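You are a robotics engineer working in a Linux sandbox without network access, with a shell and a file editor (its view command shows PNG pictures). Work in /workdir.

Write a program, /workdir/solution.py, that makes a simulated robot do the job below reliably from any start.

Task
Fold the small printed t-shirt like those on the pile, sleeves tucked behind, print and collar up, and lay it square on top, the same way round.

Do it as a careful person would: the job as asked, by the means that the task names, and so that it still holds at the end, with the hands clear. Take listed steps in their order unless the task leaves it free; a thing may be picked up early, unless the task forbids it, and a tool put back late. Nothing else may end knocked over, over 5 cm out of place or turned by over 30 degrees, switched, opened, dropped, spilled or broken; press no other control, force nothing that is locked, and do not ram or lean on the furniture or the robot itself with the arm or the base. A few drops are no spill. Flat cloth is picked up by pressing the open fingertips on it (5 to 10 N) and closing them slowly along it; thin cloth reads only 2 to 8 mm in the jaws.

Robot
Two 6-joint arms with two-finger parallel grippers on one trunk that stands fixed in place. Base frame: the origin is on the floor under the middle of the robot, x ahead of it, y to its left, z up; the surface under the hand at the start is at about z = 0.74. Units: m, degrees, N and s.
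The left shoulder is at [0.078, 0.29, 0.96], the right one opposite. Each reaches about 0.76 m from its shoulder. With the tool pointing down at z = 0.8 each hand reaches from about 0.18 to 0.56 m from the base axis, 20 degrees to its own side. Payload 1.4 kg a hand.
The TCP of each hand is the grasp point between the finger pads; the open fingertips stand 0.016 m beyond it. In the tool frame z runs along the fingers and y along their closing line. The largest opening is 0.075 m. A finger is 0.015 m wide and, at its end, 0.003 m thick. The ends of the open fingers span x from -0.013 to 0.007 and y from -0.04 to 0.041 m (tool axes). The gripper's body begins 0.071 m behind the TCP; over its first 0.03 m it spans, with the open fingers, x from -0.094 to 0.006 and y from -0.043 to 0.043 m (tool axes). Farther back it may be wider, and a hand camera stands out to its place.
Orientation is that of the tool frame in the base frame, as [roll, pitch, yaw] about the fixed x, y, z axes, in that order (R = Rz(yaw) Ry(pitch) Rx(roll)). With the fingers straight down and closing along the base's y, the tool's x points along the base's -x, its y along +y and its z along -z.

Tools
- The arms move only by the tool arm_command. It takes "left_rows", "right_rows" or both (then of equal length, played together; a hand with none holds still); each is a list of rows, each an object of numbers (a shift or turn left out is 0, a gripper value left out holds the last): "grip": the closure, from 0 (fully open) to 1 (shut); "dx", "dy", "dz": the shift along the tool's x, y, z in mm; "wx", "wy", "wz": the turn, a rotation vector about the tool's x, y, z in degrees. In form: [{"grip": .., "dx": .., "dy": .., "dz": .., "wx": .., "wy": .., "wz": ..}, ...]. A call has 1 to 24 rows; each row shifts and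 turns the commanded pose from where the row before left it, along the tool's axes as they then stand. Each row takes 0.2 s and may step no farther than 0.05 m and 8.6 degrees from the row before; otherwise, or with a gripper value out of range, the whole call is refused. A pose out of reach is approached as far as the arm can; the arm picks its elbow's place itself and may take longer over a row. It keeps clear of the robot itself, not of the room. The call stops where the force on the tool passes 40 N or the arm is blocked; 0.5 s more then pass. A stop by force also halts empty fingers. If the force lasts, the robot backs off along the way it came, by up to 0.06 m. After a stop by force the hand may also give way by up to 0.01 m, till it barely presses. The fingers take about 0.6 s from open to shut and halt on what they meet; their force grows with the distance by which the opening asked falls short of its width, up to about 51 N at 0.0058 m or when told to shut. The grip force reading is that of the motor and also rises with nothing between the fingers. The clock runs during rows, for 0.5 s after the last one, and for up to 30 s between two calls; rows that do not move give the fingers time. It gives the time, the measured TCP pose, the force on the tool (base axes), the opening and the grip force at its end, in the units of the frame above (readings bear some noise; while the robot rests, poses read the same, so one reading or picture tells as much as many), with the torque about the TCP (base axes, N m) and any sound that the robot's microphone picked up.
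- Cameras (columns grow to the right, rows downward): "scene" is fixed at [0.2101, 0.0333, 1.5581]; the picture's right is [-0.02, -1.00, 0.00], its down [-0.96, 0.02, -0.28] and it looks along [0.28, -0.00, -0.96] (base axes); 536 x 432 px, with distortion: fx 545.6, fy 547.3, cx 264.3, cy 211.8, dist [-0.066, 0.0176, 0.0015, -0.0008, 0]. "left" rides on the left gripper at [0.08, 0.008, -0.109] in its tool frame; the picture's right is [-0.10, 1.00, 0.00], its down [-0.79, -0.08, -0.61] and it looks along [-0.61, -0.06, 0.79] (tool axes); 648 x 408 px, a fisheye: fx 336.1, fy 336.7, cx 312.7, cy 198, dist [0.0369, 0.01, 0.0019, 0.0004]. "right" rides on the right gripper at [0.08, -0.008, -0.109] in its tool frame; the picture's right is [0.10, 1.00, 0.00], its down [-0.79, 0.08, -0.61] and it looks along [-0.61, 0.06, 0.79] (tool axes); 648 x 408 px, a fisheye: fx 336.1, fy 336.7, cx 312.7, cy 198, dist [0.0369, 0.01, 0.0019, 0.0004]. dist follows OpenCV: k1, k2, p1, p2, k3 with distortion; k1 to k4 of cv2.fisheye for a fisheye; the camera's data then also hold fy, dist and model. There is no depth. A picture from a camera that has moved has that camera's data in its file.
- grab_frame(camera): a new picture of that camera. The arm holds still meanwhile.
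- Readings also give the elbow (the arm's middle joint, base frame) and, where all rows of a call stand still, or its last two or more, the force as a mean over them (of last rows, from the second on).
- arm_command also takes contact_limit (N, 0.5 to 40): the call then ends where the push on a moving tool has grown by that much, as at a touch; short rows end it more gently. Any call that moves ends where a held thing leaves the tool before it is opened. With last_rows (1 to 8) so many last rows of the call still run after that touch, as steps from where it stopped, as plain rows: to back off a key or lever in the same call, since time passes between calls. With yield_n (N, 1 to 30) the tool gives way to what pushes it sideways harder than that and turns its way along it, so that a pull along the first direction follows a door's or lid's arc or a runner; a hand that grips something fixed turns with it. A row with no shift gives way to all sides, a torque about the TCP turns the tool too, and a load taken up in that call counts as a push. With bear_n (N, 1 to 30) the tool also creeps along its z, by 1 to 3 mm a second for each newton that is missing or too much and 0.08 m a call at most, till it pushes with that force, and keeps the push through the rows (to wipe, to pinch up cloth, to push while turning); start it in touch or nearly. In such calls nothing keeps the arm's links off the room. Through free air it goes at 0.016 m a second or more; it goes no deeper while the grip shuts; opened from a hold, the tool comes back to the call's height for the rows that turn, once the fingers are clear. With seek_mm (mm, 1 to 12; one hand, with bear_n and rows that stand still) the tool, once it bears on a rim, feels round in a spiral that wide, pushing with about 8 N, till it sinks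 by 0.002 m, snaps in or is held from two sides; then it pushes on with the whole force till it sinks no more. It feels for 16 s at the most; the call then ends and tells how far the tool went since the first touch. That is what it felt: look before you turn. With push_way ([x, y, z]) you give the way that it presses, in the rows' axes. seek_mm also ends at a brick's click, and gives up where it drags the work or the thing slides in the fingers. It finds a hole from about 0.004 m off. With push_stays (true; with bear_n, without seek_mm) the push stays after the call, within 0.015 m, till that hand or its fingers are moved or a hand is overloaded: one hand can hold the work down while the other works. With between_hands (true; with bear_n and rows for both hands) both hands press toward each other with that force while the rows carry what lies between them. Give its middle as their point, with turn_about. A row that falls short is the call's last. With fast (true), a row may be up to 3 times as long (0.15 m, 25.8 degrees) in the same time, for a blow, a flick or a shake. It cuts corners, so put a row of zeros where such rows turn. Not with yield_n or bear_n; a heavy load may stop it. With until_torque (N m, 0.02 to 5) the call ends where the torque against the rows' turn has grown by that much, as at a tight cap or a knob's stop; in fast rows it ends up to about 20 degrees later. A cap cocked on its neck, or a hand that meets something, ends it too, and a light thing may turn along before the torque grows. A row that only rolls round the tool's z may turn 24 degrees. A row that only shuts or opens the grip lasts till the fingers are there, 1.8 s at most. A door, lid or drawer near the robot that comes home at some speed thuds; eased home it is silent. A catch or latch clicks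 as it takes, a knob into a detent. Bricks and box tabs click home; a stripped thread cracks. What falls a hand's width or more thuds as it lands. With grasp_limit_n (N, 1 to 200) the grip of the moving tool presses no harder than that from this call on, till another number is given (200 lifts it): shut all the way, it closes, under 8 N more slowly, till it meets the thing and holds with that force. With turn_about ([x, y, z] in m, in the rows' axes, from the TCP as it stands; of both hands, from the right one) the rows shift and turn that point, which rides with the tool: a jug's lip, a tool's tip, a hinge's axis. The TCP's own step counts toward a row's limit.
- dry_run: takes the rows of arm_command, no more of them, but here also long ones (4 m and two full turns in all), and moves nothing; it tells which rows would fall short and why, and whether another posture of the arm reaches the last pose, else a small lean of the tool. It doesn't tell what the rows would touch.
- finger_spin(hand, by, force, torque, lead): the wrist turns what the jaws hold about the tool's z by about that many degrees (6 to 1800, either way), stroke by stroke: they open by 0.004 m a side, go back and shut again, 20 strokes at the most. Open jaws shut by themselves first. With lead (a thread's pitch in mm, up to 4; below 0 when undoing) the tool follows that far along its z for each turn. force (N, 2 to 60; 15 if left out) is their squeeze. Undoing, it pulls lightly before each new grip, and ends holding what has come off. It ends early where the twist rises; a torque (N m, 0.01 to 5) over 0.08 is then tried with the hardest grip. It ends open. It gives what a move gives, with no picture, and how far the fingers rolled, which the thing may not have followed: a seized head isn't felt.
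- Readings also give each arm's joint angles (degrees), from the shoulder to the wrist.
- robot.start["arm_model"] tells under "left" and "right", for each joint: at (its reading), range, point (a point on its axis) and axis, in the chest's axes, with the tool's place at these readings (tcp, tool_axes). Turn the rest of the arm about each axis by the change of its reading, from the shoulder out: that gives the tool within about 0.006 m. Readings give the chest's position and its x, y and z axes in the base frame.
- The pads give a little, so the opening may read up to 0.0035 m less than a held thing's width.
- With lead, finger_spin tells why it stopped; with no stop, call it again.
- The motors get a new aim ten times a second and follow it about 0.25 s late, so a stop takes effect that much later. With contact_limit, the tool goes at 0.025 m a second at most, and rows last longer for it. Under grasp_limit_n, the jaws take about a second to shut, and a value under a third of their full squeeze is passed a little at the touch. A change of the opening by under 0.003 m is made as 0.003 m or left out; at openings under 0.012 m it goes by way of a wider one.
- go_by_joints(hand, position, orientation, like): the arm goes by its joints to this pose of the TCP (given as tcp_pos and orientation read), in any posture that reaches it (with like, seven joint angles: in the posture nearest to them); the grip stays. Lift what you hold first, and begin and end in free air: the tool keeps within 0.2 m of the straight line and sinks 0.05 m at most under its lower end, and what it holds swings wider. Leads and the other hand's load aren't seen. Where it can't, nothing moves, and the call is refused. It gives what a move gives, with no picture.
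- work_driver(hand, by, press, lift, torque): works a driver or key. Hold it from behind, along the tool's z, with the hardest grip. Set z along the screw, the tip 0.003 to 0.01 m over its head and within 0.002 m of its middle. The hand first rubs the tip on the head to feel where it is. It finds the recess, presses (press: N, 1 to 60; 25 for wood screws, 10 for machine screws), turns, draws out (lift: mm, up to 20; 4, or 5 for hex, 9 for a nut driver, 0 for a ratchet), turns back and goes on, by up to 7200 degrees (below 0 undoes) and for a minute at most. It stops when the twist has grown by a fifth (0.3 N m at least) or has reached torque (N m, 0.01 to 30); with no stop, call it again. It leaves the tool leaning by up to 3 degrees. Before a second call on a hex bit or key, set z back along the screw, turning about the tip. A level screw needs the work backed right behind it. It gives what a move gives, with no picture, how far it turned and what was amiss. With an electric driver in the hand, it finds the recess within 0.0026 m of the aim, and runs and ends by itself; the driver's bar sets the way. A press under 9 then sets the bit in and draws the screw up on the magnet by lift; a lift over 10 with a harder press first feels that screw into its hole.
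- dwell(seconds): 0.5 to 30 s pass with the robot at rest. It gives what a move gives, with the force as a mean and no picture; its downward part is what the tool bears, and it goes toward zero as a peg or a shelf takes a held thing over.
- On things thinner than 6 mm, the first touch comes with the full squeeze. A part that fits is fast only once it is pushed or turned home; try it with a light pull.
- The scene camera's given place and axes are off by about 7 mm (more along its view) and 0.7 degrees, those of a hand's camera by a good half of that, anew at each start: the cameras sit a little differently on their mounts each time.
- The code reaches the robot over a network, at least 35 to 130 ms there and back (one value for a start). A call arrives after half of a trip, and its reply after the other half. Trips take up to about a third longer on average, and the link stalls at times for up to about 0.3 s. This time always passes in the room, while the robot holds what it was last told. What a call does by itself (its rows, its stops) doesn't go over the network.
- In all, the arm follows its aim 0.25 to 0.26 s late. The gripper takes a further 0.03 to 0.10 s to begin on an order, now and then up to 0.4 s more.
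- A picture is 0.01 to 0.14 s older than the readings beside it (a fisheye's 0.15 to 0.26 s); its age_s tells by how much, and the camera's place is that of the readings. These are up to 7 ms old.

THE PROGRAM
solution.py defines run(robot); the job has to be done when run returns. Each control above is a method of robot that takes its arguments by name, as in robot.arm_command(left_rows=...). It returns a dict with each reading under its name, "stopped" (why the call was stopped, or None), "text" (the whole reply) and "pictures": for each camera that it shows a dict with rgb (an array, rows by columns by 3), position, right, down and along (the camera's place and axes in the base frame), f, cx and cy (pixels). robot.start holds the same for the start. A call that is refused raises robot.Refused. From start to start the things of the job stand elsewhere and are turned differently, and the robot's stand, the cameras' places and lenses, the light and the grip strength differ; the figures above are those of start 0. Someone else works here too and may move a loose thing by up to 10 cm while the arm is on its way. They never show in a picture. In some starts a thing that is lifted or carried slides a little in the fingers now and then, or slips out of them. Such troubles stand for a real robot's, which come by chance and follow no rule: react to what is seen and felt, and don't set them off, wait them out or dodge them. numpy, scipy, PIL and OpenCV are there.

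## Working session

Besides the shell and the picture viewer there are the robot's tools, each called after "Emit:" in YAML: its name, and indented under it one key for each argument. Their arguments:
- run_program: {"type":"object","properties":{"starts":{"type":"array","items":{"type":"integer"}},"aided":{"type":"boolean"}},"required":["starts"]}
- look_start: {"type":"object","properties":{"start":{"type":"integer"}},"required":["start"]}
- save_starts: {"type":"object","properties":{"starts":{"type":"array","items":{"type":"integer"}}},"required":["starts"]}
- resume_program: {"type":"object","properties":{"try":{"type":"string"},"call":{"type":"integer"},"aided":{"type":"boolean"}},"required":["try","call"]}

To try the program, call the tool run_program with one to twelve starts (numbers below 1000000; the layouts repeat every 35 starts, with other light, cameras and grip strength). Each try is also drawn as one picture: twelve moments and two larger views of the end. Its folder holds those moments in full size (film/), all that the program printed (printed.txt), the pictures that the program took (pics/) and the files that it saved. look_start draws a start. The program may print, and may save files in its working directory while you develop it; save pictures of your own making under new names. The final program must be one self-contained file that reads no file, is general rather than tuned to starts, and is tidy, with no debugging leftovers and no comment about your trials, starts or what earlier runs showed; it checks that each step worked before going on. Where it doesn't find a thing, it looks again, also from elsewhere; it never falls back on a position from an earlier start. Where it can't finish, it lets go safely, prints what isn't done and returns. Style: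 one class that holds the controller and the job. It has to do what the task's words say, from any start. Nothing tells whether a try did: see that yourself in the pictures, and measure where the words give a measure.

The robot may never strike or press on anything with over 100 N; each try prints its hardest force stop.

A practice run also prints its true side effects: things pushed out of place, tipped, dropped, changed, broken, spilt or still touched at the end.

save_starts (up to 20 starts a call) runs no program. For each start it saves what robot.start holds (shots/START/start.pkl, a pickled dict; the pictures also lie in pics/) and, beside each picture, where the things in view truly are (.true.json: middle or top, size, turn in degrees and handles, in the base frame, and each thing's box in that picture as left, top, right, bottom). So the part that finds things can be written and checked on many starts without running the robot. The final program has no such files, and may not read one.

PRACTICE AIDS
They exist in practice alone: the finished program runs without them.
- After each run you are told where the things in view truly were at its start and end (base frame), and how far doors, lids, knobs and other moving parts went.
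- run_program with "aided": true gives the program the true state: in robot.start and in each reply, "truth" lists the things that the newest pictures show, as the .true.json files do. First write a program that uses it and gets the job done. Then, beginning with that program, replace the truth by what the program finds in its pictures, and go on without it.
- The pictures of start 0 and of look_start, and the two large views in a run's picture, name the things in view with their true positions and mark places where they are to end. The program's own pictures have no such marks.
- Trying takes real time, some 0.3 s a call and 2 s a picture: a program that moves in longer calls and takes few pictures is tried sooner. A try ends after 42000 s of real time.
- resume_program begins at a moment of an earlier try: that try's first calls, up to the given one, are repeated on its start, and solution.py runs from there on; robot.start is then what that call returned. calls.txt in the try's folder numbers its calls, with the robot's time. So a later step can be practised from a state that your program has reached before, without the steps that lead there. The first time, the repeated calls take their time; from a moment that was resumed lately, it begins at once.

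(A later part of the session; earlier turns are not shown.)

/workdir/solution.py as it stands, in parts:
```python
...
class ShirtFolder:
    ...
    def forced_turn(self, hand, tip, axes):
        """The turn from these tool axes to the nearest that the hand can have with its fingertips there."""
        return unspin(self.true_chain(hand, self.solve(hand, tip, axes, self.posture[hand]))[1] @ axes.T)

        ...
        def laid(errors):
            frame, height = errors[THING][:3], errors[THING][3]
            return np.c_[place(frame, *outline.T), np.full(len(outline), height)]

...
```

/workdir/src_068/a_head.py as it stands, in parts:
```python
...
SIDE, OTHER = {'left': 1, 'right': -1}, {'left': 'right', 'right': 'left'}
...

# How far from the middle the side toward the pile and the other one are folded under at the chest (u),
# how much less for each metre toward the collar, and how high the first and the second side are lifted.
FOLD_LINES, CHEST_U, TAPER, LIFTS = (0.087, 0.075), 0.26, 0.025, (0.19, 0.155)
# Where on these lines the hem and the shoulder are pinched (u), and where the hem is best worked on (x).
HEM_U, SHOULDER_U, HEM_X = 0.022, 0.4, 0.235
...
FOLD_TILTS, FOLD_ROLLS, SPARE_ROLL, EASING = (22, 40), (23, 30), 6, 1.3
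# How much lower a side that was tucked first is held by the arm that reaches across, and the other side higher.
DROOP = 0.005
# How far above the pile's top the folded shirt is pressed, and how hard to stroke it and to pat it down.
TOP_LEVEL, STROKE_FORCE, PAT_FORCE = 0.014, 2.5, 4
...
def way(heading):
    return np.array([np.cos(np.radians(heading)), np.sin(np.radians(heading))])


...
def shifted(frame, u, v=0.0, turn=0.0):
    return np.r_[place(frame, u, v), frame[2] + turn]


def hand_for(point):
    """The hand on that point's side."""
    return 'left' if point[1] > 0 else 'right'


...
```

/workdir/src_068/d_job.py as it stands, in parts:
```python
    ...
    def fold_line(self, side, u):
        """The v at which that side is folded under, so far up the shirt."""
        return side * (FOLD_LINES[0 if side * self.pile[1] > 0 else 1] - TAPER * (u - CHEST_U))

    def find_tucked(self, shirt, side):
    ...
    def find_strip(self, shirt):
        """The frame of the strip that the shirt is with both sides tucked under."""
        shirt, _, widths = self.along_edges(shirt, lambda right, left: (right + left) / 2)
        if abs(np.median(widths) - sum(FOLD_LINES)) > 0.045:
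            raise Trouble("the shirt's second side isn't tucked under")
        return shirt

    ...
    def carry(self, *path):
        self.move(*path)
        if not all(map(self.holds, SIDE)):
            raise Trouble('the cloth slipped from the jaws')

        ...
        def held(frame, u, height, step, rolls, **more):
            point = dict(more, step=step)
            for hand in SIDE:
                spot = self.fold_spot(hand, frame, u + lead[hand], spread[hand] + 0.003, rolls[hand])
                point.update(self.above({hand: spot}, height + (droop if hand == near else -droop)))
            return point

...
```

```bash
cd /workdir; sed -n 760,1090p solution.py
```

```text
    def reaching(self, hand, point, heading):
        """Tool axes for pressing on that point with the jaws across the heading, tilted as far as the reach needs.

        Close to the arm's base they are tilted the other way, which keeps the hand's camera off it.
        """
        tilt = np.interp(self.distance(hand, point), [0.15, 0.24, 0.44, 0.57, 0.65], [-27, 0, 0, 30, 40])
        bearing = heading_of(point - self.arms[hand]['points'][0, :2])
        leeway = max(0, tilt - 20)
        return tool(heading + np.clip(bearing - heading, -leeway, leeway), tilt)

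    def above(self, spots, height, **more):
        """The point of a path that is so high over these spots {hand: (place on the table, tool axes)}."""
        return dict({hand: (np.r_[point, TABLE + height], axes) for hand, (point, axes) in spots.items()}, **more)

    def raised(self, height, ahead=0.0, **more):
        return dict({hand: (tip + [ahead, 0, height], axes) for hand, (tip, axes) in self.goal.items()}, **more)

    def press_on(self, spots, opening, force):
        """Sets the open fingertips down on these spots."""
        self.move(self.above(spots, 0.06, opening=opening), self.above(spots, 0.02, step=0.02))
        with contextlib.suppress(Blocked):
            self.move(self.above(spots, 0, step=0.01))
        # The soft joints press by how far the command lies beyond the touch, which may have come early.
        for press in (force, 0.7 * force):
            touch = {hand: (np.r_[point, max(TABLE, self.true_chain(hand, self.joints(hand))[0][2] - 0.002)], axes)
                     for hand, (point, axes) in spots.items()}
            with contextlib.suppress(Blocked):
                return self.move(dict(touch, press=press, rows=2))
        raise Trouble("the fingertips don't get down on the cloth")

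    def holds(self, hand):
        return 0.001 < self.reading[hand + '_opening'] < 0.015

    def pinch(self, spots):
        """Pinches up the cloth on these spots, trying again where the jaws stay empty."""
        self.spots.update(spots)
        for force in (7, 9, 10):
            self.press_on(spots, PINCH_OPENING, force)
            self.set_jaws(spots, 0, grasp_limit_n=45)
            spots = {hand: spot for hand, spot in spots.items() if not self.holds(hand)}
            if not spots:
                return
            self.set_jaws(spots, 0.02)
        raise Trouble('the jaws found no cloth')

    def carry(self, *path):
        self.move(*path)
        if not all(map(self.holds, SIDE)):
            raise Trouble('the cloth slipped from the jaws')

    def release(self):
        self.spots = {}
        self.set_jaws(SIDE, 0.022)
        self.move(self.raised(0.08), self.aside())

    def put_back(self):
        """Lays what the hands still hold down where they pinched it, and clears them."""
        if self.spots:
            height = max(self.goal[hand][0][2] for hand in self.spots) - TABLE
            with contextlib.suppress(Trouble):
                self.move(self.above(self.spots, height, step=0.03), self.above(self.spots, 0.02, step=0.02))
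        # Hands that can't rise where they are go ahead first, away from their arms' bases.
        for height, ahead in ((0, 0), (0.01, 0.04), (0.01, 0.04)):
            with contextlib.suppress(Trouble):
                self.move(self.raised(height, ahead))
                return self.release()

    def pull_closer(self, shirt, by):
        """Slides the flat shirt by its hem toward the robot."""
        def spots(u, v):
            return {hand: (place(shirt, u, v * side), tool(shirt[2], -15)) for hand, side in SIDE.items()}

        end = spots(0.03 - by, 0.1)
        self.move(self.above(spots(0.03, 0.12), 0.14))
        self.press_on(spots(0.03, 0.1), OPEN, 4)
        self.move(self.above(end, 0, press=4, step=0.01), self.above(end, 0, rows=2))
        self.move(self.raised(0.1, step=0.03), self.aside())

    def tuck(self, shirt, end, side, lift, beyond):
        """Lifts the shirt by that side's fold line and lays it in the end frame with the side underneath.

        The far hand takes the shoulder, the other one the hem.
        """
        def on_line(frame, u, out=0.0):
            return place(frame, u, self.fold_line(side, u) + side * out)

        def hanging(frame, out, height, roll, step):
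            point = {'step': step}
            for hand, u in along.items():
                tip = on_line(frame, u + (0.004 if hand == far else -0.004), out)
                lean = -side * inward * roll
                if hand == near:
                    crowding = inward * (tip[1] - 0.003 * frame[2])
                    lean = max(lean, np.interp(crowding, [-0.14, -0.04, 0.07], [-35, 0, 38]))
                turned = spin(UP * np.radians(frame[2] - shirt[2])) @ spots[hand][1]
                point[hand] = (np.r_[tip, TABLE + height], leaned(turned, frame[2] + 90 * inward, lean))
            return point

        far, near, inward = self.far, OTHER[self.far], SIDE[self.far]
        along = {near: max(HEM_U, HEM_X - 0.015 - on_line(shirt, 0)[0]), far: SHOULDER_U}
        while self.distance(far, on_line(shirt, along[far])) > PINCH_REACH + 0.01:
            along[far] -= 0.005
            if along[far] < PRINT_U:
                raise Trouble("the shirt's shoulder is out of reach")
        hem, shoulder = (on_line(shirt, u) for u in along.values())
        spots = {near: (hem, tool(shirt[2], np.interp(hem[0], [0.22, 0.29], [-22, 0]))),
                 far: (shoulder, self.reaching(far, shoulder, shirt[2]))}
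        over = {hand: (np.r_[point + 0.07 * SIDE[hand] * way(shirt[2] + 90), 0.88], axes)
                for hand, (point, axes) in spots.items()}
        lean = np.interp(hem[1] * inward, [-0.05, 0.08], [0, 38])
        if lean > 8:
            # The near hand pinches first and leans out of the other arm's way.
            self.move({near: over[near]})
            self.pinch({near: spots[near]})
            self.move({near: (np.r_[hem, TABLE + 0.01], leaned(spots[near][1], shirt[2] + 90 * inward, lean)),
                       far: over[far]})
            self.pinch({far: spots[far]})
        else:
            self.move(over)
            self.pinch(spots)
        back = lift - 0.03
        high = hanging(end, -back, lift, 20, 0.035)
        self.carry(hanging(shirt, -0.025, 0.06, 6, 0.03),
                   hanging((shirt + end) / 2, -0.6 * back, 0.9 * lift, 14, 0.035), high, high)
        self.carry(hanging(end, 0.01 - back, lift - 0.025, 20, 0.02), hanging(end, -0.045, 0.075, 20, 0.022),
                   hanging(end, beyond - 0.012, 0.03, 20, 0.02), hanging(end, beyond, 0.018, 20, 0.02))
        self.release()

    def pinch_fold(self, strip):
        """Pinches all layers of the strip at both ends of its last fold. Gives how far from the middle.

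        Where one hand misses the tucked side, both pinch anew, so that they gather the same length of cloth.
        """
        spread = dict.fromkeys(SIDE, FOLD_PINCH)
        self.move(self.above({hand: self.fold_spot(hand, strip, FOLD_U, FOLD_PINCH + 0.04) for hand in SIDE}, 0.15))
        for next_out in (0.007, -0.005, None):
            self.pinch({hand: self.fold_spot(hand, strip, FOLD_U, spread[hand]) for hand in SIDE})
            thin = [hand for hand in SIDE if self.reading[hand + '_opening'] < ALL_LAYERS]
            if not thin or next_out is None:
                return spread
            spread.update(dict.fromkeys(thin, FOLD_PINCH + next_out))
            self.set_jaws(SIDE, PINCH_OPENING)

    def fold_spot(self, hand, frame, u, out, roll=0.0):
        """The place so far out on that hand's side of the frame, and tool axes that point inward and close along u."""
        tilt = FOLD_TILTS[hand != hand_for(self.pile)] + roll
        return place(frame, u, out * SIDE[hand]), tool(frame[2] - 90 * SIDE[hand], tilt)

    def lay_on(self, strip):
        """Lifts the strip by its middle, so that it hangs in two halves, and lays it on the pile."""
        def held(frame, u, height, step, rolls, **more):
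            point = dict(more, step=step)
            for hand in SIDE:
                spot = self.fold_spot(hand, frame, u + lead[hand], spread[hand] + 0.003, rolls[hand])
                point.update(self.above({hand: spot}, height + (droop if hand == near else -droop)))
            return point

        spread, lead = self.pinch_fold(strip), dict.fromkeys(SIDE, 0.0)
        near, level, edge = hand_for(self.pile), self.top - TABLE, FOLDED_LENGTH / 2
        rolls, hanging = {hand: FOLD_ROLLS[hand != near] for hand in SIDE}, level + UPPER_LENGTH
        droop = DROOP * (self.far != near)
        # Too much roll buckles the collar: what the long reach adds to it, the hand next to the pile takes off.
        landing = held(self.pile, edge + 0.01, hanging, 0, rolls)
        added = sum(-SIDE[hand] * self.forced_turn(hand, *landing[hand])[:2] for hand in SIDE) @ way(self.pile[2])
        eased = dict(rolls, **{near: rolls[near] - EASING * max(0, np.degrees(added) - SPARE_ROLL)})
        lift = (held(strip, FOLD_U + 0.01, 0.12, 0.03, dict.fromkeys(SIDE, 0)),
                held(strip, FOLD_U + 0.02, hanging + 0.04, 0.04, eased))
        # A wrist that can't turn all the way with the shirt draws its corner back, and so is led ahead.
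        laid = held(self.pile, -edge, level + 0.025, 0, rolls)
        lead = {hand: 0.016 * side * self.forced_turn(hand, *laid[hand])[2] for hand, side in SIDE.items()}
        self.carry(*lift, held(self.pile, edge + 0.01, hanging + 0.04, 0.035, eased),
                   held(self.pile, edge + 0.01, hanging + 0.035, 0.035, eased, rows=2))
        self.carry(held(self.pile, edge + 0.01, hanging, 0.02, eased),
                   held(self.pile, 0.04 - edge, level + 0.035, 0.025, rolls),
                   held(self.pile, 0.02 - edge, level + 0.025, 0.02, rolls))
        self.release()

    def press_top(self, spots, opening, force, stroke=(0, 0)):
        """Presses the open fingertips on the shirt at each spot (u, v) of the pile, and draws them along the stroke."""
        def at(spot, height, **more):
            hand, point = hand_for(self.pile), place(self.pile, *spot)
            pose = np.r_[point, self.top + TOP_LEVEL + height], self.reaching(hand, point, self.pile[2])
            return dict({hand: pose}, **more)

        self.move(at((0, 0), 0.1, opening=opening))
        for spot in spots:
            end = np.add(spot, stroke)
            try:
                self.move(at(spot, 0.05), at(spot, 0.006, step=0.025), at(spot, 0, press=force, rows=2),
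                          at(end, 0, press=force, step=0.006, rows=0), at(end, 0.006, rows=2),
                          at(end, 0.055, step=0.03))
            except Blocked:
                self.move(self.raised(0.055, step=0.03))
        self.move(at((0, 0), 0.1))

    def slide_pile(self, forward, by):
        """Pushes the pile from its side, by so much toward its left and, as far as friction allows, forward."""
        def at(v, z, **more):
            u = slant * (v - toward * FOLDED_WIDTH / 3) - 0.015
            return dict({hand: (np.r_[place(self.pile, u, v - toward * FOLDED_WIDTH / 2), z], axes)}, **more)

        hand, toward, slant = hand_for(self.pile), np.sign(by), np.clip(forward / by, -SLANT, SLANT)
        tilt, gap = (-12, 0.04) if toward == SIDE[hand] else (0, 0.02)
        axes, low, high = tool(self.pile[2] - 90 * toward, tilt), TABLE + 0.009, self.top + 0.13
        self.move(at(-toward * gap, high, opening=OPEN), at(-toward * gap, self.top + 0.04, step=0.03),
                  at(-toward * gap, low, step=0.015))
        self.move(at(by, low, step=0.008), at(by, low), at(by - toward * 0.012, low, step=0.01),
                  at(by - toward * 0.02, high, step=0.03))
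        self.pile = shifted(self.pile, slant * by, by)

    def slide_needed(self):
        """The shift (u, v) that brings the pile's far edge within reach of both hands; only the first one slants."""
        hand = OTHER[hand_for(self.pile)]
        forward = PILE_X - self.pile[0] if self.pile[0] > PILE_X + 0.02 and self.home is None else 0.0
        for by in np.arange(-forward / SLANT, 0.25, 0.005):
            farthest = place(self.pile, forward + FOLDED_LENGTH / 2 + 0.01, (FOLD_PINCH + by) * SIDE[hand])
            if self.distance(hand, farthest) < CARRY_REACH:
                return (forward, by * SIDE[hand]) if by > 0.012 else (0.0, 0.0)
        raise Trouble('the pile is out of reach')

    # ---- The job ----

    def find_things(self):
        self.move(self.aside())
        shirt = self.calibrate(self.find_shirt())
        self.calibrate_scene(shirt)
        self.find_pile(shirt)

    def tuck_first_side(self):
        shirt = self.find_shirt()
        self.far = 'right' if place(shirt, 0.05)[1] > -0.012 else 'left'
        side = SIDE[self.far]
        line = self.fold_line(side, SHOULDER_U)
        for _ in range(3):
            excess = self.distance(self.far, place(shirt, SHOULDER_U, line)) - PINCH_REACH
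            room = shirt[0] - HEM_X + 0.01
            if excess < 0.005 or room < 0.02:
                break
            self.pull_closer(shirt, min(1.15 * excess + 0.01, room))
            shirt = self.find_shirt()
        # The shirt is laid down turned toward the far hand's arm, which can then reach its other shoulder.
        end = np.array([HEM_X, side * max(-0.035, side * shirt[1] + 0.02), 20 * side])
        if side * self.pile[1] > 0:
            for pile, room in ((self.pile, 0.06), (shifted(self.pile, *self.slide_needed()), 0.04)):
                gap = (side * local(end, place(pile, *whole(FOLDED_HALF).T))[:, 1]).min() - abs(line)
                end[1] -= side * max(0, room - gap)
        self.tuck(shirt, end, side, LIFTS[0], 0.0)
        self.shirt = self.find_tucked(end, side)

    def tuck_second_side(self):
        shirt = self.find_tucked(self.shirt, SIDE[self.far])
        self.tuck(shirt, shirt, -SIDE[self.far], LIFTS[1], 0.008)
        self.shirt = self.find_strip(shirt)

    def fold_onto_pile(self):
        """Folds the strip onto the pile, which is first brought within reach if need be."""
        self.find_pile(self.shirt)
        for _ in range(2):
            shift = self.slide_needed()
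            if any(shift):
                self.home = self.pile if self.home is None else self.home
                self.slide_pile(*shift)
                self.find_pile(self.shirt)
        self.lay_on(self.find_strip(self.shirt))

    def straighten(self):
        """Strokes one shoulder or the other outward till the upper half lies in the middle and its collar is taut."""
        for slack in COLLAR_SLACKS:
            mark, points = self.look_at_top()
            collar, (u, v) = local(self.pile, place(mark, *COLLAR))[1], local(self.pile, points).T
            across = v[np.abs(u - SHOULDER[0]) < 0.022]
            room = {side: max(0, FARTHEST_EDGE - (side * across).max(initial=0)) for side in (1, -1)}
            off = 0.4 * collar + 0.3 * (room[-1] - room[1])
            side = -1 if off > 0 else 1
            hollow, bump = neckline(u, v - collar)
            by = min(abs(off) + slack * (hollow < HOLLOW or bump > BUMP), room[side])
            if by < LEEWAY:
                return
            stroke = (0.005, side * np.interp(by, *STROKES))
            self.press_top([(SHOULDER[0], collar + side * SHOULDER[1])], 0.02, STROKE_FORCE, stroke)

    def make_neat(self):
        """Strokes the folded shirt straight, pats it flat and checks how it lies."""
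        self.straighten()
        self.press_top(itertools.product((-0.08, -0.037, 0.006, 0.05), (-0.045, 0.045)), 0.045, PAT_FORCE)
        drooping = any(map(self.sticks_out, SIDE.values()))
        mark, points = self.look_at_top()
        collar, (u, v) = local(self.pile, place(mark, *COLLAR))[1], local(self.pile, points).T
        if np.abs(local(self.pile, mark)).max() > 0.03 or abs(collar) > TOLERANCE:
            raise Trouble("the shirt doesn't lie square on the pile")
        if drooping or (beyond_edges(self.pile, points) > OVERHANG).sum() > 20:
            raise Trouble("the shirt sticks out over the pile's edge")
        if neckline(u, v - collar)[0] < HOLLOW:
            raise Trouble("the shirt's collar is crumpled")

    def slide_pile_home(self):
        """Slides the pile back to where it stood, and follows it by the print on its top."""
        if self.home is None:
            return
        offset = self.look_at_top()[0][:2] - self.pile[:2]
        for _ in range(3):
            forward, by = local(self.pile, self.home)
            self.slide_pile(forward, by + np.copysign(0.006, by))
            self.pile[:2] = self.look_at_top()[0][:2] - offset
            if (np.abs(local(self.pile, self.home)) < [0.04, 0.025]).all():
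                return
        raise Trouble("the pile doesn't slide back")

    def attempt(self, step):
        """Does a step; where that goes wrong, lets go and does it once more. Tells whether it worked."""
        for _ in range(2):
            try:
                step()
                return True
            except Trouble as trouble:
                print(f"Trouble in '{title(step)}': {trouble}")
                self.put_back()
                # The hands take the second look at the table's near edge.
                self.blind |= GRID[..., 0] < HEM_X + 0.03
        return False

    def run(self):
        steps = [self.find_things, self.tuck_first_side, self.tuck_second_side, self.fold_onto_pile, self.make_neat]
        undone = list(itertools.dropwhile(self.attempt, steps))
        if not self.attempt(self.slide_pile_home):
            undone.append(self.slide_pile_home)
        print('Not done: ' + ', '.join(map(title, undone)) if undone else 'The shirt lies folded on the pile.')


def run(robot):
    ShirtFolder(robot).run()
```

```bash
cd /workdir; python3 - <<'EOF'
import re
def sub(path, old, new):
    s = open(path).read()
    assert s.count(old) == 1, (path, old, s.count(old))
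    open(path, 'w').write(s.replace(old, new))

sub('src/a_head.py',
'''# How far from the middle the side toward the pile and the other one are folded under at the chest (u),
# how much less for each metre toward the collar, and how high the first and the second side are lifted.
FOLD_LINES, CHEST_U, TAPER, LIFTS = (0.087, 0.075), 0.26, 0.025, (0.19, 0.155)
''',
'''# How far from the middle the first and the second side are folded under, if the side toward the pile is the first
# and if it is the second.
FOLD_LINES = ((0.087, 0.075), (0.075, 0.083))
# Where (u) that holds, how much less it is for each metre toward the collar, and how high the two sides are lifted.
CHEST_U, TAPER, LIFTS = 0.26, 0.025, (0.19, 0.155)
''')
sub('src/a_head.py',
'''# How much lower a side that was tucked first is held by the arm that reaches across, and the other side higher.
DROOP = 0.005
''',
'''# How much lower a side that was tucked first is held by the arm that reaches across, and the other side higher;
# how far the shirt comes to lie toward that arm from where it is aimed.
DROOP, DRIFT = 0.005, 0.0025
''')
sub('src/d_job.py',
'''        return side * (FOLD_LINES[0 if side * self.pile[1] > 0 else 1] - TAPER * (u - CHEST_U))
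''',
'''        lines = FOLD_LINES[self.far != hand_for(self.pile)]
        return side * (lines[side != SIDE[self.far]] - TAPER * (u - CHEST_U))
''')
sub('src/d_job.py',
'''        if abs(np.median(widths) - sum(FOLD_LINES)) > 0.045:
''',
'''        if abs(np.median(widths) - self.fold_line(1, CHEST_U) + self.fold_line(-1, CHEST_U)) > 0.045:
''')
sub('src/d_job.py',
'''        droop = DROOP * (self.far != near)
        # Too much roll buckles the collar: what the long reach adds to it, the hand next to the pile takes off.
        landing = held(self.pile, edge + 0.01, hanging, 0, rolls)
        added = sum(-SIDE[hand] * self.forced_turn(hand, *landing[hand])[:2] for hand in SIDE) @ way(self.pile[2])
''',
'''        pile, droop = shifted(self.pile, 0, DRIFT * SIDE[near]), DROOP * (self.far != near)
        # Too much roll buckles the collar: what the long reach adds to it, the hand next to the pile takes off.
        landing = held(pile, edge + 0.01, hanging, 0, rolls)
        added = sum(-SIDE[hand] * self.forced_turn(hand, *landing[hand])[:2] for hand in SIDE) @ way(pile[2])
''')
sub('src/d_job.py',
'''        laid = held(self.pile, -edge, level + 0.025, 0, rolls)
        lead = {hand: 0.016 * side * self.forced_turn(hand, *laid[hand])[2] for hand, side in SIDE.items()}
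        self.carry(*lift, held(self.pile, edge + 0.01, hanging + 0.04, 0.035, eased),
                   held(self.pile, edge + 0.01, hanging + 0.035, 0.035, eased, rows=2))
        self.carry(held(self.pile, edge + 0.01, hanging, 0.02, eased),
                   held(self.pile, 0.04 - edge, level + 0.035, 0.025, rolls),
                   held(self.pile, 0.02 - edge, level + 0.025, 0.02, rolls))
''',
'''        laid = held(pile, -edge, level + 0.025, 0, rolls)
        lead = {hand: 0.016 * side * self.forced_turn(hand, *laid[hand])[2] for hand, side in SIDE.items()}
        self.carry(*lift, held(pile, edge + 0.01, hanging + 0.04, 0.035, eased),
                   held(pile, edge + 0.01, hanging + 0.035, 0.035, eased, rows=2))
        self.carry(held(pile, edge + 0.01, hanging, 0.02, eased),
                   held(pile, 0.04 - edge, level + 0.035, 0.025, rolls),
                   held(pile, 0.02 - edge, level + 0.025, 0.02, rolls))
''')
EOF
dev/build.sh final; python3 -m py_compile solution.py && awk 'length>120' solution.py | wc -l; diff solution_068.py solution.py; grep -n FOLD_LINES solution.py dev/devsub.py dev/rp4.py dev/fin2.py dev/raw2.py; tail -15 dev/ends.txt; ls runs | tail -5; cat dev/rp4.py
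```

```text
0
52,54c52,56
< # How far from the middle the side toward the pile and the other one are folded under at the chest (u),
< # how much less for each metre toward the collar, and how high the first and the second side are lifted.
< FOLD_LINES, CHEST_U, TAPER, LIFTS = (0.087, 0.075), 0.26, 0.025, (0.19, 0.155)
---
> # How far from the middle the first and the second side are folded under, if the side toward the pile is the first
> # and if it is the second.
> FOLD_LINES = ((0.087, 0.075), (0.075, 0.083))
> # Where (u) that holds, how much less it is for each metre toward the collar, and how high the two sides are lifted.
> CHEST_U, TAPER, LIFTS = 0.26, 0.025, (0.19, 0.155)
64,65c66,68
< # How much lower a side that was tucked first is held by the arm that reaches across, and the other side higher.
< DROOP = 0.005
---
> # How much lower a side that was tucked first is held by the arm that reaches across, and the other side higher;
> # how far the shirt comes to lie toward that arm from where it is aimed.
> DROOP, DRIFT = 0.005, 0.0025
712c715,716
<         return side * (FOLD_LINES[0 if side * self.pile[1] > 0 else 1] - TAPER * (u - CHEST_U))
---
>         lines = FOLD_LINES[self.far != hand_for(self.pile)]
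>         return side * (lines[side != SIDE[self.far]] - TAPER * (u - CHEST_U))
730c734
<         if abs(np.median(widths) - sum(FOLD_LINES)) > 0.045:
---
>         if abs(np.median(widths) - self.fold_line(1, CHEST_U) + self.fold_line(-1, CHEST_U)) > 0.045:
920c924
<         droop = DROOP * (self.far != near)
---
>         pile, droop = shifted(self.pile, 0, DRIFT * SIDE[near]), DROOP * (self.far != near)
922,923c926,927
<         landing = held(self.pile, edge + 0.01, hanging, 0, rolls)
<         added = sum(-SIDE[hand] * self.forced_turn(hand, *landing[hand])[:2] for hand in SIDE) @ way(self.pile[2])
---
>         landing = held(pile, edge + 0.01, hanging, 0, rolls)
>         added = sum(-SIDE[hand] * self.forced_turn(hand, *landing[hand])[:2] for hand in SIDE) @ way(pile[2])
928c932
<         laid = held(self.pile, -edge, level + 0.025, 0, rolls)
---
>         laid = held(pile, -edge, level + 0.025, 0, rolls)
930,934c934,938
<         self.carry(*lift, held(self.pile, edge + 0.01, hanging + 0.04, 0.035, eased),
<                    held(self.pile, edge + 0.01, hanging + 0.035, 0.035, eased, rows=2))
<         self.carry(held(self.pile, edge + 0.01, hanging, 0.02, eased),
<                    held(self.pile, 0.04 - edge, level + 0.035, 0.025, rolls),
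<                    held(self.pile, 0.02 - edge, level + 0.025, 0.02, rolls))
---
>         self.carry(*lift, held(pile, edge + 0.01, hanging + 0.04, 0.035, eased),
>                    held(pile, edge + 0.01, hanging + 0.035, 0.035, eased, rows=2))
>         self.carry(held(pile, edge + 0.01, hanging, 0.02, eased),
>                    held(pile, 0.04 - edge, level + 0.035, 0.025, rolls),
>                    held(pile, 0.02 - edge, level + 0.025, 0.02, rolls))
solution.py:54:FOLD_LINES = ((0.087, 0.075), (0.075, 0.083))
solution.py:715:        lines = FOLD_LINES[self.far != hand_for(self.pile)]
61 680 0.308 -0.38 -95  0.308 -0.38 -95  0.289 -0.38 0.815  0.398 -0.379 0.81
61 681 0.351 -0.365 -99  0.354 -0.364 -101  0.347 -0.36 0.816  0.461 -0.385 0.804
61 682 0.415 -0.333 -85  0.415 -0.333 -85  0.402 -0.332 0.815  0.509 -0.319 0.804
68 683 0.288 -0.271 -87  0.288 -0.271 -87  0.282 -0.265 0.816  0.4 -0.283 0.807
68 684 0.371 -0.412 -107  0.374 -0.415 -107  0.368 -0.42 0.815  0.479 -0.451 0.804
68 685 0.437 -0.429 -94  0.438 -0.43 -95  0.432 -0.43 0.814  0.543 -0.422 0.808
68 686 0.297 -0.36 -88  0.297 -0.36 -88  0.28 -0.355 0.815  0.394 -0.355 0.804
68 687 0.472 -0.33 -94  0.459 -0.33 -98  0.452 -0.326 0.815  0.563 -0.353 0.804
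68 688 0.327 -0.398 -98  0.332 -0.394 -99  0.324 -0.392 0.815  0.44 -0.405 0.804
68 689 0.301 -0.376 -95  0.301 -0.376 -95  0.287 -0.365 0.816  0.399 -0.374 0.804
68 690 0.362 -0.406 -92  0.364 -0.404 -94  0.355 -0.403 0.816  0.468 -0.392 0.808
68 691 0.294 -0.379 -92  0.294 -0.379 -92  0.281 -0.373 0.815  0.396 -0.38 0.804
68 692 0.366 -0.329 -88  0.366 -0.329 -88  0.367 -0.326 0.815  0.48 -0.32 0.803
68 693 0.292 -0.339 -85  0.292 -0.339 -85  0.29 -0.34 0.815  0.409 -0.318 0.801
68 694 0.307 -0.353 -103  0.307 -0.353 -103  0.304 -0.341 0.814  0.411 -0.379 0.804
068_start690
068_start691
068_start692
068_start693
068_start694
# rp4.py run: replays final-build tries and shows the side checks
import os
exec(open('/workdir/dev/replay.py').read().split("if __name__")[0])
del Re.straighten
_dc=dark_cloth
def dark_cloth(view,core,allowed):
    c=_dc(view,core,allowed); dark_cloth.last=c; return c
def one(a):
    n,d=a; r=Rob(n,d); c=r.c=Re(r); L=[]; so=c.sticks_out; la=c.look_at; P=[]; log=[]
    def look_at(*a):
        p=la(*a); P.append(p); return p
    def st(side):
        res=so(side); uu,vv=local(c.pile,GRID[dark_cloth.last]).T
        prof=[int(1000*((side*vv)[np.abs(uu-k)<0.005].max(initial=0)-FOLDED_WIDTH/2)) for k in np.linspace(-0.1,0.1,21)]
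        log.append(f'{n} side {side} {res} {prof}')
        o=show(tv(c.corrected(P[-1]),c.pile,c.top,np.arange(0.15,-0.15,-0.001),np.arange(0.15,-0.15,-0.001)),f'{n} {side} {res}')
        cv2.rectangle(o,(150-94,150-114),(150+94,150+114),(0,200,0),1); x=150-side*110; cv2.line(o,(x,30),(x,270),(0,0,255),1); L.append(o); return res
    lt=c.look_at_top; pt=c.press_top
    def look():
        m,p=lt(); u,v=local(c.pile,p).T; col=local(c.pile,place(m,*COLLAR))[1]; a=v[np.abs(u-0.065)<0.022]
        log.append('    look collar %.0f L %.0f R %.0f hollow %.1f bump %.1f'%tuple(1000*np.r_[col,a.max(),-a.min(),neckline(u,v-col)])+f' beyond {(beyond_edges(c.pile,p)>OVERHANG).sum()}'); return m,p
    def press(spots,o,f,stroke=(0,0)):
        spots=list(spots); log.append(f'    press {len(spots)} {np.round(spots[0],3)} {np.round(stroke,3)}'); return pt(spots,o,f,stroke)
    c.look_at,c.sticks_out,c.look_at_top,c.press_top=look_at,st,look,press
    try: c.run()
    except Exception as e: log.append(f'{n} {e!r}')
    return n,L,log,c.pile
if __name__=='__main__':
    import multiprocessing as mp
    ims=[]
    with mp.Pool(2) as p:
        for n,L,log,pile in p.imap(one,list(tries(sys.argv[1],sys.argv[2] if len(sys.argv)>2 else 'all'))):
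            print('=====',n,pile); print('\n'.join(log),flush=True); ims+=L
    grid(ims,6)
```

Emit:
run_program:
  starts: [695,696,697,698,699,700,701,702,703,704,705,706]

```text
start 695: the program ran to its end; ended at 207 s after 115 calls; force stops 0; side effects: none; picture: runs/070_start695/film.png
truly, at the start (base frame, m): small printed t-shirt middle [0.438, 0.022, 0.742], its own corners (two of the hem, then the upper outer ends) [[0.231, 0.218, 0.742], [0.186, -0.112, 0.742], [0.518, -0.243, 0.743], [0.586, 0.257, 0.743]], the middle of its top edge [0.639, -0.005, 0.742], 100% lying open; folded printed t-shirt middle [0.374, -0.389, 0.792], turned -79.0 degrees; folded printed t-shirt middle [0.38, -0.39, 0.771], turned -78.0 degrees; folded printed t-shirt middle [0.384, -0.382, 0.75], turned -81.0 degrees
truly, at the end (base frame, m): small printed t-shirt middle [0.357, -0.388, 0.815], its own corners (two of the hem, then the upper outer ends) [[0.419, -0.341, 0.807], [0.462, -0.458, 0.804], [0.38, -0.372, 0.812], [0.439, -0.391, 0.804]], the middle of its top edge [0.47, -0.378, 0.804], 28% lying open; folded printed t-shirt middle [0.374, -0.389, 0.792], turned -79.0 degrees; folded printed t-shirt middle [0.38, -0.39, 0.771], turned -78.0 degrees; folded printed t-shirt middle [0.384, -0.382, 0.75], turned -81.0 degrees; banded t-shirt roll middle [0.422, -0.598, 0.76], turned -89.0 degrees
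truly, parts that move: brown carton left bottom flap turns from 90 (shut) to 0 (open) degrees: 0 at the start, 0 to 0 on the way, 0 at the end; brown carton left wall turns from 90 (shut) to 0 (open) degrees: 2 at the start, 2 to 2 on the way, 2 at the end; brown carton front bottom flap turns from 90 (shut) to 0 (open) degrees: 0 at the start, 0 to 0 on the way, 0 at the end; brown carton left top flap turns from 90 (shut) to 0 (open) degrees: 0 at the start, 0 to 0 on the way, 0 at the end; brown carton front top flap turns from 90 (shut) to 0 (open) degrees: 0 at the start, 0 to 0 on the way, 0 at the end
The shirt lies folded on the pile.

start 696: the program ran to its end; ended at 226 s after 122 calls; force stops 0; side effects: none; picture: runs/070_start696/film.png
truly, at the start (base frame, m): small printed t-shirt middle [0.488, 0.083, 0.742], its own corners (two of the hem, then the upper outer ends) [[0.245, 0.231, 0.742], [0.27, -0.101, 0.742], [0.621, -0.16, 0.743], [0.583, 0.343, 0.743]], the middle of its top edge [0.69, 0.098, 0.742], 100% lying open; folded printed t-shirt middle [0.398, -0.325, 0.792], turned -91.0 degrees; folded printed t-shirt middle [0.402, -0.332, 0.771], turned -90.0 degrees; folded printed t-shirt middle [0.407, -0.328, 0.75], turned -93.0 degrees
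truly, at the end (base frame, m): small printed t-shirt middle [0.388, -0.325, 0.816], its own corners (two of the hem, then the upper outer ends) [[0.453, -0.292, 0.804], [0.479, -0.382, 0.808], [0.417, -0.335, 0.813], [0.472, -0.339, 0.809]], the middle of its top edge [0.501, -0.323, 0.805], 27% lying open; folded printed t-shirt middle [0.398, -0.325, 0.792], turned -91.0 degrees; folded printed t-shirt middle [0.402, -0.332, 0.771], turned -90.0 degrees; folded printed t-shirt middle [0.407, -0.328, 0.75], turned -93.0 degrees; banded t-shirt roll middle [0.472, -0.548, 0.76], turned -89.0 degrees
truly, parts that move: brown carton left bottom flap turns from 90 (shut) to 0 (open) degrees: 0 at the start, 0 to 0 on the way, 0 at the end; brown carton left wall turns from 90 (shut) to 0 (open) degrees: 2 at the start, 2 to 2 on the way, 2 at the end; brown carton front bottom flap turns from 90 (shut) to 0 (open) degrees: 0 at the start, 0 to 0 on the way, 0 at the end; brown carton left top flap turns from 90 (shut) to 0 (open) degrees: 0 at the start, 0 to 0 on the way, 0 at the end
The shirt lies folded on the pile.

start 697: the program ran to its end; ended at 240 s after 135 calls; force stops 0; side effects: none; picture: runs/070_start697/film.png
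truly, at the start (base frame, m): small printed t-shirt middle [0.476, 0.024, 0.742], its own corners (two of the hem, then the upper outer ends) [[0.251, 0.199, 0.742], [0.239, -0.134, 0.742], [0.582, -0.232, 0.743], [0.6, 0.272, 0.743]], the middle of its top edge [0.679, 0.017, 0.742], 100% lying open; folded printed t-shirt middle [0.306, -0.345, 0.792], turned -87.0 degrees; folded printed t-shirt middle [0.312, -0.348, 0.771], turned -85.0 degrees; folded printed t-shirt middle [0.318, -0.344, 0.75], turned -88.0 degrees
truly, at the end (base frame, m): small printed t-shirt middle [0.296, -0.343, 0.814], its own corners (two of the hem, then the upper outer ends) [[0.387, -0.306, 0.809], [0.359, -0.421, 0.807], [0.342, -0.332, 0.824], [0.364, -0.327, 0.808]], the middle of its top edge [0.409, -0.334, 0.804], 29% lying open; folded printed t-shirt middle [0.306, -0.345, 0.792], turned -87.0 degrees; folded printed t-shirt middle [0.312, -0.348, 0.771], turned -85.0 degrees; folded printed t-shirt middle [0.318, -0.344, 0.75], turned -88.0 degrees; banded t-shirt roll middle [0.422, -0.598, 0.76], turned -89.0 degrees
truly, parts that move: brown carton left bottom flap turns from 90 (shut) to 0 (open) degrees: 0 at the start, 0 to 0 on the way, 0 at the end; brown carton left wall turns from 90 (shut) to 0 (open) degrees: 2 at the start, 2 to 2 on the way, 2 at the end; brown carton front bottom flap turns from 90 (shut) to 0 (open) degrees: 0 at the start, 0 to 0 on the way, 0 at the end; brown carton left top flap turns from 90 (shut) to 0 (open) degrees: 0 at the start, 0 to 0 on the way, 0 at the end
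The shirt lies folded on the pile.

start 698: the program ran to its end; ended at 290 s after 154 calls; force stops 0; side effects: none; picture: runs/070_start698/film.png
truly, at the start (base frame, m): small printed t-shirt middle [0.428, -0.054, 0.742], its own corners (two of the hem, then the upper outer ends) [[0.191, 0.105, 0.742], [0.202, -0.228, 0.742], [0.551, -0.302, 0.742], [0.534, 0.202, 0.743]], the middle of its top edge [0.631, -0.047, 0.742], 100% lying open; folded printed t-shirt middle [0.319, -0.464, 0.792], turned -94.0 degrees; folded printed t-shirt middle [0.322, -0.474, 0.771], turned -93.0 degrees; folded printed t-shirt middle [0.328, -0.47, 0.75], turned -96.0 degrees
truly, at the end (base frame, m): small printed t-shirt middle [0.305, -0.47, 0.815], its own corners (two of the hem, then the upper outer ends) [[0.408, -0.439, 0.811], [0.372, -0.5, 0.808], [0.386, -0.477, 0.803], [0.368, -0.499, 0.813]], the middle of its top edge [0.416, -0.466, 0.805], 29% lying open; folded printed t-shirt middle [0.318, -0.472, 0.792], turned -98.0 degrees; folded printed t-shirt middle [0.322, -0.475, 0.771], turned -96.0 degrees; folded printed t-shirt middle [0.326, -0.474, 0.75], turned -96.0 degrees; banded t-shirt roll middle [0.422, -0.698, 0.76], turned -89.0 degrees
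truly, parts that move: brown carton left bottom flap turns from 90 (shut) to 0 (open) degrees: 0 at the start, 0 to 0 on the way, 0 at the end; brown carton front bottom flap turns from 90 (shut) to 0 (open) degrees: 0 at the start, 0 to 0 on the way, 0 at the end; brown carton left wall turns from 90 (shut) to 0 (open) degrees: 2 at the start, 2 to 2 on the way, 2 at the end; brown carton left top flap turns from 90 (shut) to 0 (open) degrees: 0 at the start, 0 to 0 on the way, 0 at the end
The shirt lies folded on the pile.

start 699: the program ran to its end; ended at 218 s after 115 calls; force stops 0; side effects: none; picture: runs/070_start699/film.png
truly, at the start (base frame, m): small printed t-shirt middle [0.448, 0.024, 0.742], its own corners (two of the hem, then the upper outer ends) [[0.221, 0.196, 0.742], [0.212, -0.137, 0.742], [0.557, -0.231, 0.743], [0.569, 0.273, 0.743]], the middle of its top edge [0.651, 0.019, 0.742], 100% lying open; folded printed t-shirt middle [0.311, -0.337, 0.792], turned -84.0 degrees; folded printed t-shirt middle [0.318, -0.338, 0.771], turned -82.0 degrees; folded printed t-shirt middle [0.323, -0.333, 0.75], turned -85.0 degrees
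truly, at the end (base frame, m): small printed t-shirt middle [0.3, -0.331, 0.815], its own corners (two of the hem, then the upper outer ends) [[0.378, -0.301, 0.809], [0.387, -0.376, 0.818], [0.326, -0.316, 0.824], [0.383, -0.334, 0.812]], the middle of its top edge [0.409, -0.319, 0.804], 28% lying open; folded printed t-shirt middle [0.311, -0.337, 0.792], turned -84.0 degrees; folded printed t-shirt middle [0.318, -0.338, 0.771], turned -82.0 degrees; folded printed t-shirt middle [0.323, -0.333, 0.75], turned -85.0 degrees; banded t-shirt roll middle [0.422, -0.598, 0.76], turned -89.0 degrees
truly, parts that move: brown carton left bottom flap turns from 90 (shut) to 0 (open) degrees: 0 at the start, 0 to 0 on the way, 0 at the end; brown carton front bottom flap turns from 90 (shut) to 0 (open) degrees: 0 at the start, 0 to 0 on the way, 0 at the end
The shirt lies folded on the pile.

start 700: the program ran to its end; ended at 273 s after 143 calls; force stops 0; side effects: none; picture: runs/070_start700/film.png
truly, at the start (base frame, m): small printed t-shirt middle [0.454, 0.096, 0.742], its own corners (two of the hem, then the upper outer ends) [[0.226, 0.268, 0.742], [0.219, -0.065, 0.742], [0.563, -0.159, 0.743], [0.574, 0.346, 0.743]], the middle of its top edge [0.657, 0.092, 0.742], 100% lying open; folded printed t-shirt middle [0.435, -0.326, 0.792], turned -99.0 degrees; folded printed t-shirt middle [0.438, -0.339, 0.771], turned -98.0 degrees; folded printed t-shirt middle [0.444, -0.335, 0.75], turned -101.0 degrees
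truly, at the end (base frame, m): small printed t-shirt middle [0.433, -0.323, 0.815], its own corners (two of the hem, then the upper outer ends) [[0.538, -0.3, 0.81], [0.514, -0.387, 0.809], [0.458, -0.334, 0.823], [0.498, -0.297, 0.814]], the middle of its top edge [0.541, -0.342, 0.804], 28% lying open; folded printed t-shirt middle [0.438, -0.324, 0.792], turned -101.0 degrees; folded printed t-shirt middle [0.44, -0.334, 0.771], turned -99.0 degrees; folded printed t-shirt middle [0.445, -0.336, 0.75], turned -100.0 degrees; banded t-shirt roll middle [0.472, -0.548, 0.76], turned -89.0 degrees
truly, parts that move: brown carton left bottom flap turns from 90 (shut) to 0 (open) degrees: 0 at the start, 0 to 0 on the way, 0 at the end; brown carton front bottom flap turns from 90 (shut) to 0 (open) degrees: 0 at the start, 0 to 0 on the way, 0 at the end; brown carton left wall turns from 90 (shut) to 0 (open) degrees: 2 at the start, 2 to 2 on the way, 2 at the end; brown carton left top flap turns from 90 (shut) to 0 (open) degrees: 0 at the start, 0 to 0 on the way, 0 at the end; brown carton front top flap turns from 90 (shut) to 0 (open) degrees: 0 at the start, 0 to 0 on the way, 0 at the end
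The shirt lies folded on the pile.

start 701: the program ran to its end; ended at 222 s after 125 calls; force stops 0; side effects: none; picture: runs/070_start701/film.png
truly, at the start (base frame, m): small printed t-shirt middle [0.448, 0.034, 0.742], its own corners (two of the hem, then the upper outer ends) [[0.245, 0.235, 0.742], [0.193, -0.094, 0.742], [0.522, -0.233, 0.743], [0.6, 0.265, 0.743]], the middle of its top edge [0.648, 0.002, 0.742], 100% lying open; folded printed t-shirt middle [0.318, -0.342, 0.792], turned -89.0 degrees; folded printed t-shirt middle [0.324, -0.348, 0.771], turned -88.0 degrees; folded printed t-shirt middle [0.327, -0.344, 0.75], turned -91.0 degrees
truly, at the end (base frame, m): small printed t-shirt middle [0.306, -0.343, 0.816], its own corners (two of the hem, then the upper outer ends) [[0.382, -0.329, 0.811], [0.407, -0.398, 0.811], [0.323, -0.333, 0.831], [0.351, -0.309, 0.811]], the middle of its top edge [0.416, -0.339, 0.804], 27% lying open; folded printed t-shirt middle [0.318, -0.342, 0.792], turned -89.0 degrees; folded printed t-shirt middle [0.324, -0.348, 0.771], turned -88.0 degrees; folded printed t-shirt middle [0.327, -0.344, 0.75], turned -91.0 degrees; banded t-shirt roll middle [0.422, -0.598, 0.76], turned -89.0 degrees
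truly, parts that move: brown carton left bottom flap turns from 90 (shut) to 0 (open) degrees: 0 at the start, 0 to 0 on the way, 0 at the end; brown carton left wall turns from 90 (shut) to 0 (open) degrees: 2 at the start, 2 to 2 on the way, 2 at the end
The shirt lies folded on the pile.

start 702: the program ran to its end; ended at 295 s after 162 calls; force stops 0; side effects: none; picture: runs/070_start702/film.png
truly, at the start (base frame, m): small printed t-shirt middle [0.513, 0.005, 0.742], its own corners (two of the hem, then the upper outer ends) [[0.289, 0.182, 0.742], [0.274, -0.151, 0.742], [0.616, -0.252, 0.743], [0.639, 0.252, 0.743]], the middle of its top edge [0.716, -0.004, 0.742], 100% lying open; folded printed t-shirt middle [0.346, -0.385, 0.792], turned -87.0 degrees; folded printed t-shirt middle [0.353, -0.388, 0.771], turned -86.0 degrees; folded printed t-shirt middle [0.358, -0.384, 0.75], turned -89.0 degrees
truly, at the end (base frame, m): small printed t-shirt middle [0.331, -0.381, 0.814], its own corners (two of the hem, then the upper outer ends) [[0.41, -0.347, 0.805], [0.418, -0.427, 0.809], [0.362, -0.383, 0.808], [0.423, -0.376, 0.807]], the middle of its top edge [0.445, -0.38, 0.804], 28% lying open; folded printed t-shirt middle [0.346, -0.385, 0.792], turned -87.0 degrees; folded printed t-shirt middle [0.353, -0.388, 0.771], turned -86.0 degrees; folded printed t-shirt middle [0.358, -0.384, 0.75], turned -89.0 degrees; banded t-shirt roll middle [0.422, -0.598, 0.76], turned -89.0 degrees
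truly, parts that move: brown carton left bottom flap turns from 90 (shut) to 0 (open) degrees: 0 at the start, 0 to 0 on the way, 0 at the end; brown carton left wall turns from 90 (shut) to 0 (open) degrees: 2 at the start, 2 to 2 on the way, 2 at the end; brown carton front bottom flap turns from 90 (shut) to 0 (open) degrees: 0 at the start, 0 to 0 on the way, 0 at the end; brown carton left top flap turns from 90 (shut) to 0 (open) degrees: 0 at the start, 0 to 0 on the way, 0 at the end; brown carton front top flap turns from 90 (shut) to 0 (open) degrees: 0 at the start, 0 to 0 on the way, 0 at the end
Trouble in 'make neat': the shirt sticks out over the pile's edge
Trouble in 'make neat': the shirt sticks out over the pile's edge
Not done: make neat

start 703: the program ran to its end; ended at 239 s after 132 calls; force stops 0; side effects: none; picture: runs/070_start703/film.png
truly, at the start (base frame, m): small printed t-shirt middle [0.493, 0.084, 0.742], its own corners (two of the hem, then the upper outer ends) [[0.253, 0.238, 0.742], [0.271, -0.094, 0.742], [0.621, -0.161, 0.743], [0.594, 0.342, 0.743]], the middle of its top edge [0.696, 0.095, 0.742], 100% lying open; folded printed t-shirt middle [0.376, -0.299, 0.792], turned -92.0 degrees; folded printed t-shirt middle [0.379, -0.307, 0.771], turned -91.0 degrees; folded printed t-shirt middle [0.385, -0.303, 0.75], turned -94.0 degrees
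truly, at the end (base frame, m): small printed t-shirt middle [0.366, -0.3, 0.816], its own corners (two of the hem, then the upper outer ends) [[0.44, -0.273, 0.806], [0.46, -0.365, 0.807], [0.382, -0.288, 0.815], [0.436, -0.322, 0.808]], the middle of its top edge [0.477, -0.312, 0.804], 27% lying open; folded printed t-shirt middle [0.376, -0.299, 0.792], turned -92.0 degrees; folded printed t-shirt middle [0.379, -0.307, 0.771], turned -91.0 degrees; folded printed t-shirt middle [0.385, -0.303, 0.75], turned -94.0 degrees; banded t-shirt roll middle [0.472, -0.548, 0.76], turned -89.0 degrees
truly, parts that move: brown carton left bottom flap turns from 90 (shut) to 0 (open) degrees: 0 at the start, 0 to 0 on the way, 0 at the end; brown carton left wall turns from 90 (shut) to 0 (open) degrees: 2 at the start, 2 to 2 on the way, 2 at the end; brown carton front bottom flap turns from 90 (shut) to 0 (open) degrees: 0 at the start, 0 to 0 on the way, 0 at the end; brown carton left top flap turns from 90 (shut) to 0 (open) degrees: 0 at the start, 0 to 0 on the way, 0 at the end
The shirt lies folded on the pile.

start 704: the program ran to its end; ended at 225 s after 127 calls; force stops 0; side effects: none; picture: runs/070_start704/film.png
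truly, at the start (base frame, m): small printed t-shirt middle [0.432, 0.071, 0.742], its own corners (two of the hem, then the upper outer ends) [[0.212, 0.252, 0.742], [0.19, -0.08, 0.742], [0.529, -0.189, 0.743], [0.564, 0.315, 0.743]], the middle of its top edge [0.635, 0.057, 0.742], 100% lying open; folded printed t-shirt middle [0.362, -0.329, 0.792], turned -103.0 degrees; folded printed t-shirt middle [0.363, -0.343, 0.771], turned -102.0 degrees; folded printed t-shirt middle [0.37, -0.337, 0.75], turned -104.0 degrees
truly, at the end (base frame, m): small printed t-shirt middle [0.356, -0.329, 0.816], its own corners (two of the hem, then the upper outer ends) [[0.421, -0.325, 0.804], [0.433, -0.398, 0.81], [0.382, -0.322, 0.809], [0.431, -0.361, 0.81]], the middle of its top edge [0.466, -0.358, 0.804], 27% lying open; folded printed t-shirt middle [0.362, -0.329, 0.792], turned -103.0 degrees; folded printed t-shirt middle [0.363, -0.343, 0.771], turned -102.0 degrees; folded printed t-shirt middle [0.37, -0.337, 0.75], turned -104.0 degrees; banded t-shirt roll middle [0.422, -0.548, 0.76], turned -89.0 degrees; brown carton left bottom flap middle [0.43, -0.73, 0.748], turned to 0.0 degrees (shut 90.0, open 0.0)
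truly, parts that move: brown carton left bottom flap turns from 90 (shut) to 0 (open) degrees: 0 at the start, 0 to 0 on the way, 0 at the end; brown carton left wall turns from 90 (shut) to 0 (open) degrees: 2 at the start, 2 to 2 on the way, 2 at the end; brown carton front bottom flap turns from 90 (shut) to 0 (open) degrees: 0 at the start, 0 to 0 on the way, 0 at the end; brown carton left top flap turns from 90 (shut) to 0 (open) degrees: 0 at the start, 0 to 0 on the way, 0 at the end
The shirt lies folded on the pile.

start 705: the program ran to its end; ended at 195 s after 110 calls; force stops 0; side effects: none; picture: runs/070_start705/film.png
truly, at the start (base frame, m): small printed t-shirt middle [0.455, 0.147, 0.742], its own corners (two of the hem, then the upper outer ends) [[0.23, 0.322, 0.742], [0.217, -0.011, 0.742], [0.56, -0.11, 0.743], [0.579, 0.395, 0.743]], the middle of its top edge [0.658, 0.139, 0.742], 100% lying open; folded printed t-shirt middle [0.379, -0.261, 0.792], turned -81.0 degrees; folded printed t-shirt middle [0.386, -0.262, 0.771], turned -80.0 degrees; folded printed t-shirt middle [0.39, -0.255, 0.75], turned -83.0 degrees
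truly, at the end (base frame, m): small printed t-shirt middle [0.371, -0.263, 0.816], its own corners (two of the hem, then the upper outer ends) [[0.457, -0.247, 0.809], [0.467, -0.295, 0.814], [0.39, -0.234, 0.814], [0.418, -0.277, 0.817]], the middle of its top edge [0.476, -0.232, 0.804], 26% lying open; folded printed t-shirt middle [0.379, -0.261, 0.792], turned -81.0 degrees; folded printed t-shirt middle [0.386, -0.262, 0.771], turned -80.0 degrees; folded printed t-shirt middle [0.39, -0.255, 0.75], turned -83.0 degrees; banded t-shirt roll middle [0.472, -0.498, 0.76], turned -89.0 degrees; brown carton left bottom flap middle [0.48, -0.68, 0.748], turned to 0.0 degrees (shut 90.0, open 0.0); brown carton front bottom flap middle [0.476, -0.71, 0.742], turned to 0.0 degrees (shut 90.0, open 0.0)
truly, parts that move: brown carton left bottom flap turns from 90 (shut) to 0 (open) degrees: 0 at the start, 0 to 0 on the way, 0 at the end; brown carton front bottom flap turns from 90 (shut) to 0 (open) degrees: 0 at the start, 0 to 0 on the way, 0 at the end; brown carton left wall turns from 90 (shut) to 0 (open) degrees: 2 at the start, 2 to 2 on the way, 2 at the end
The shirt lies folded on the pile.

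start 706: the program ran to its end; ended at 263 s after 142 calls; force stops 0; side effects: none; picture: runs/070_start706/film.png
truly, at the start (base frame, m): small printed t-shirt middle [0.481, 0.003, 0.742], its own corners (two of the hem, then the upper outer ends) [[0.251, 0.171, 0.742], [0.248, -0.162, 0.742], [0.594, -0.25, 0.743], [0.598, 0.254, 0.743]], the middle of its top edge [0.684, 0.002, 0.742], 100% lying open; folded printed t-shirt middle [0.334, -0.442, 0.792], turned -81.0 degrees; folded printed t-shirt middle [0.34, -0.443, 0.771], turned -80.0 degrees; folded printed t-shirt middle [0.345, -0.436, 0.75], turned -83.0 degrees
truly, at the end (base frame, m): small printed t-shirt middle [0.318, -0.444, 0.815], its own corners (two of the hem, then the upper outer ends) [[0.38, -0.414, 0.805], [0.396, -0.497, 0.81], [0.363, -0.458, 0.81], [0.393, -0.433, 0.803]], the middle of its top edge [0.432, -0.432, 0.81], 27% lying open; folded printed t-shirt middle [0.335, -0.441, 0.792], turned -83.0 degrees; folded printed t-shirt middle [0.34, -0.439, 0.771], turned -80.0 degrees; folded printed t-shirt middle [0.345, -0.439, 0.75], turned -81.0 degrees; banded t-shirt roll middle [0.422, -0.648, 0.76], turned -89.0 degrees
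truly, parts that move: brown carton left bottom flap turns from 90 (shut) to 0 (open) degrees: 0 at the start, 0 to 0 on the way, 0 at the end; brown carton front bottom flap turns from 90 (shut) to 0 (open) degrees: 0 at the start, 0 to 0 on the way, 0 at the end; brown carton left wall turns from 90 (shut) to 0 (open) degrees: 2 at the start, 2 to 2 on the way, 2 at the end; brown carton left top flap turns from 90 (shut) to 0 (open) degrees: 0 at the start, 0 to 0 on the way, 0 at the end; brown carton front top flap turns from 90 (shut) to 0 (open) degrees: 0 at the start, 0 to 0 on the way, 0 at the end
The shirt lies folded on the pile.
```

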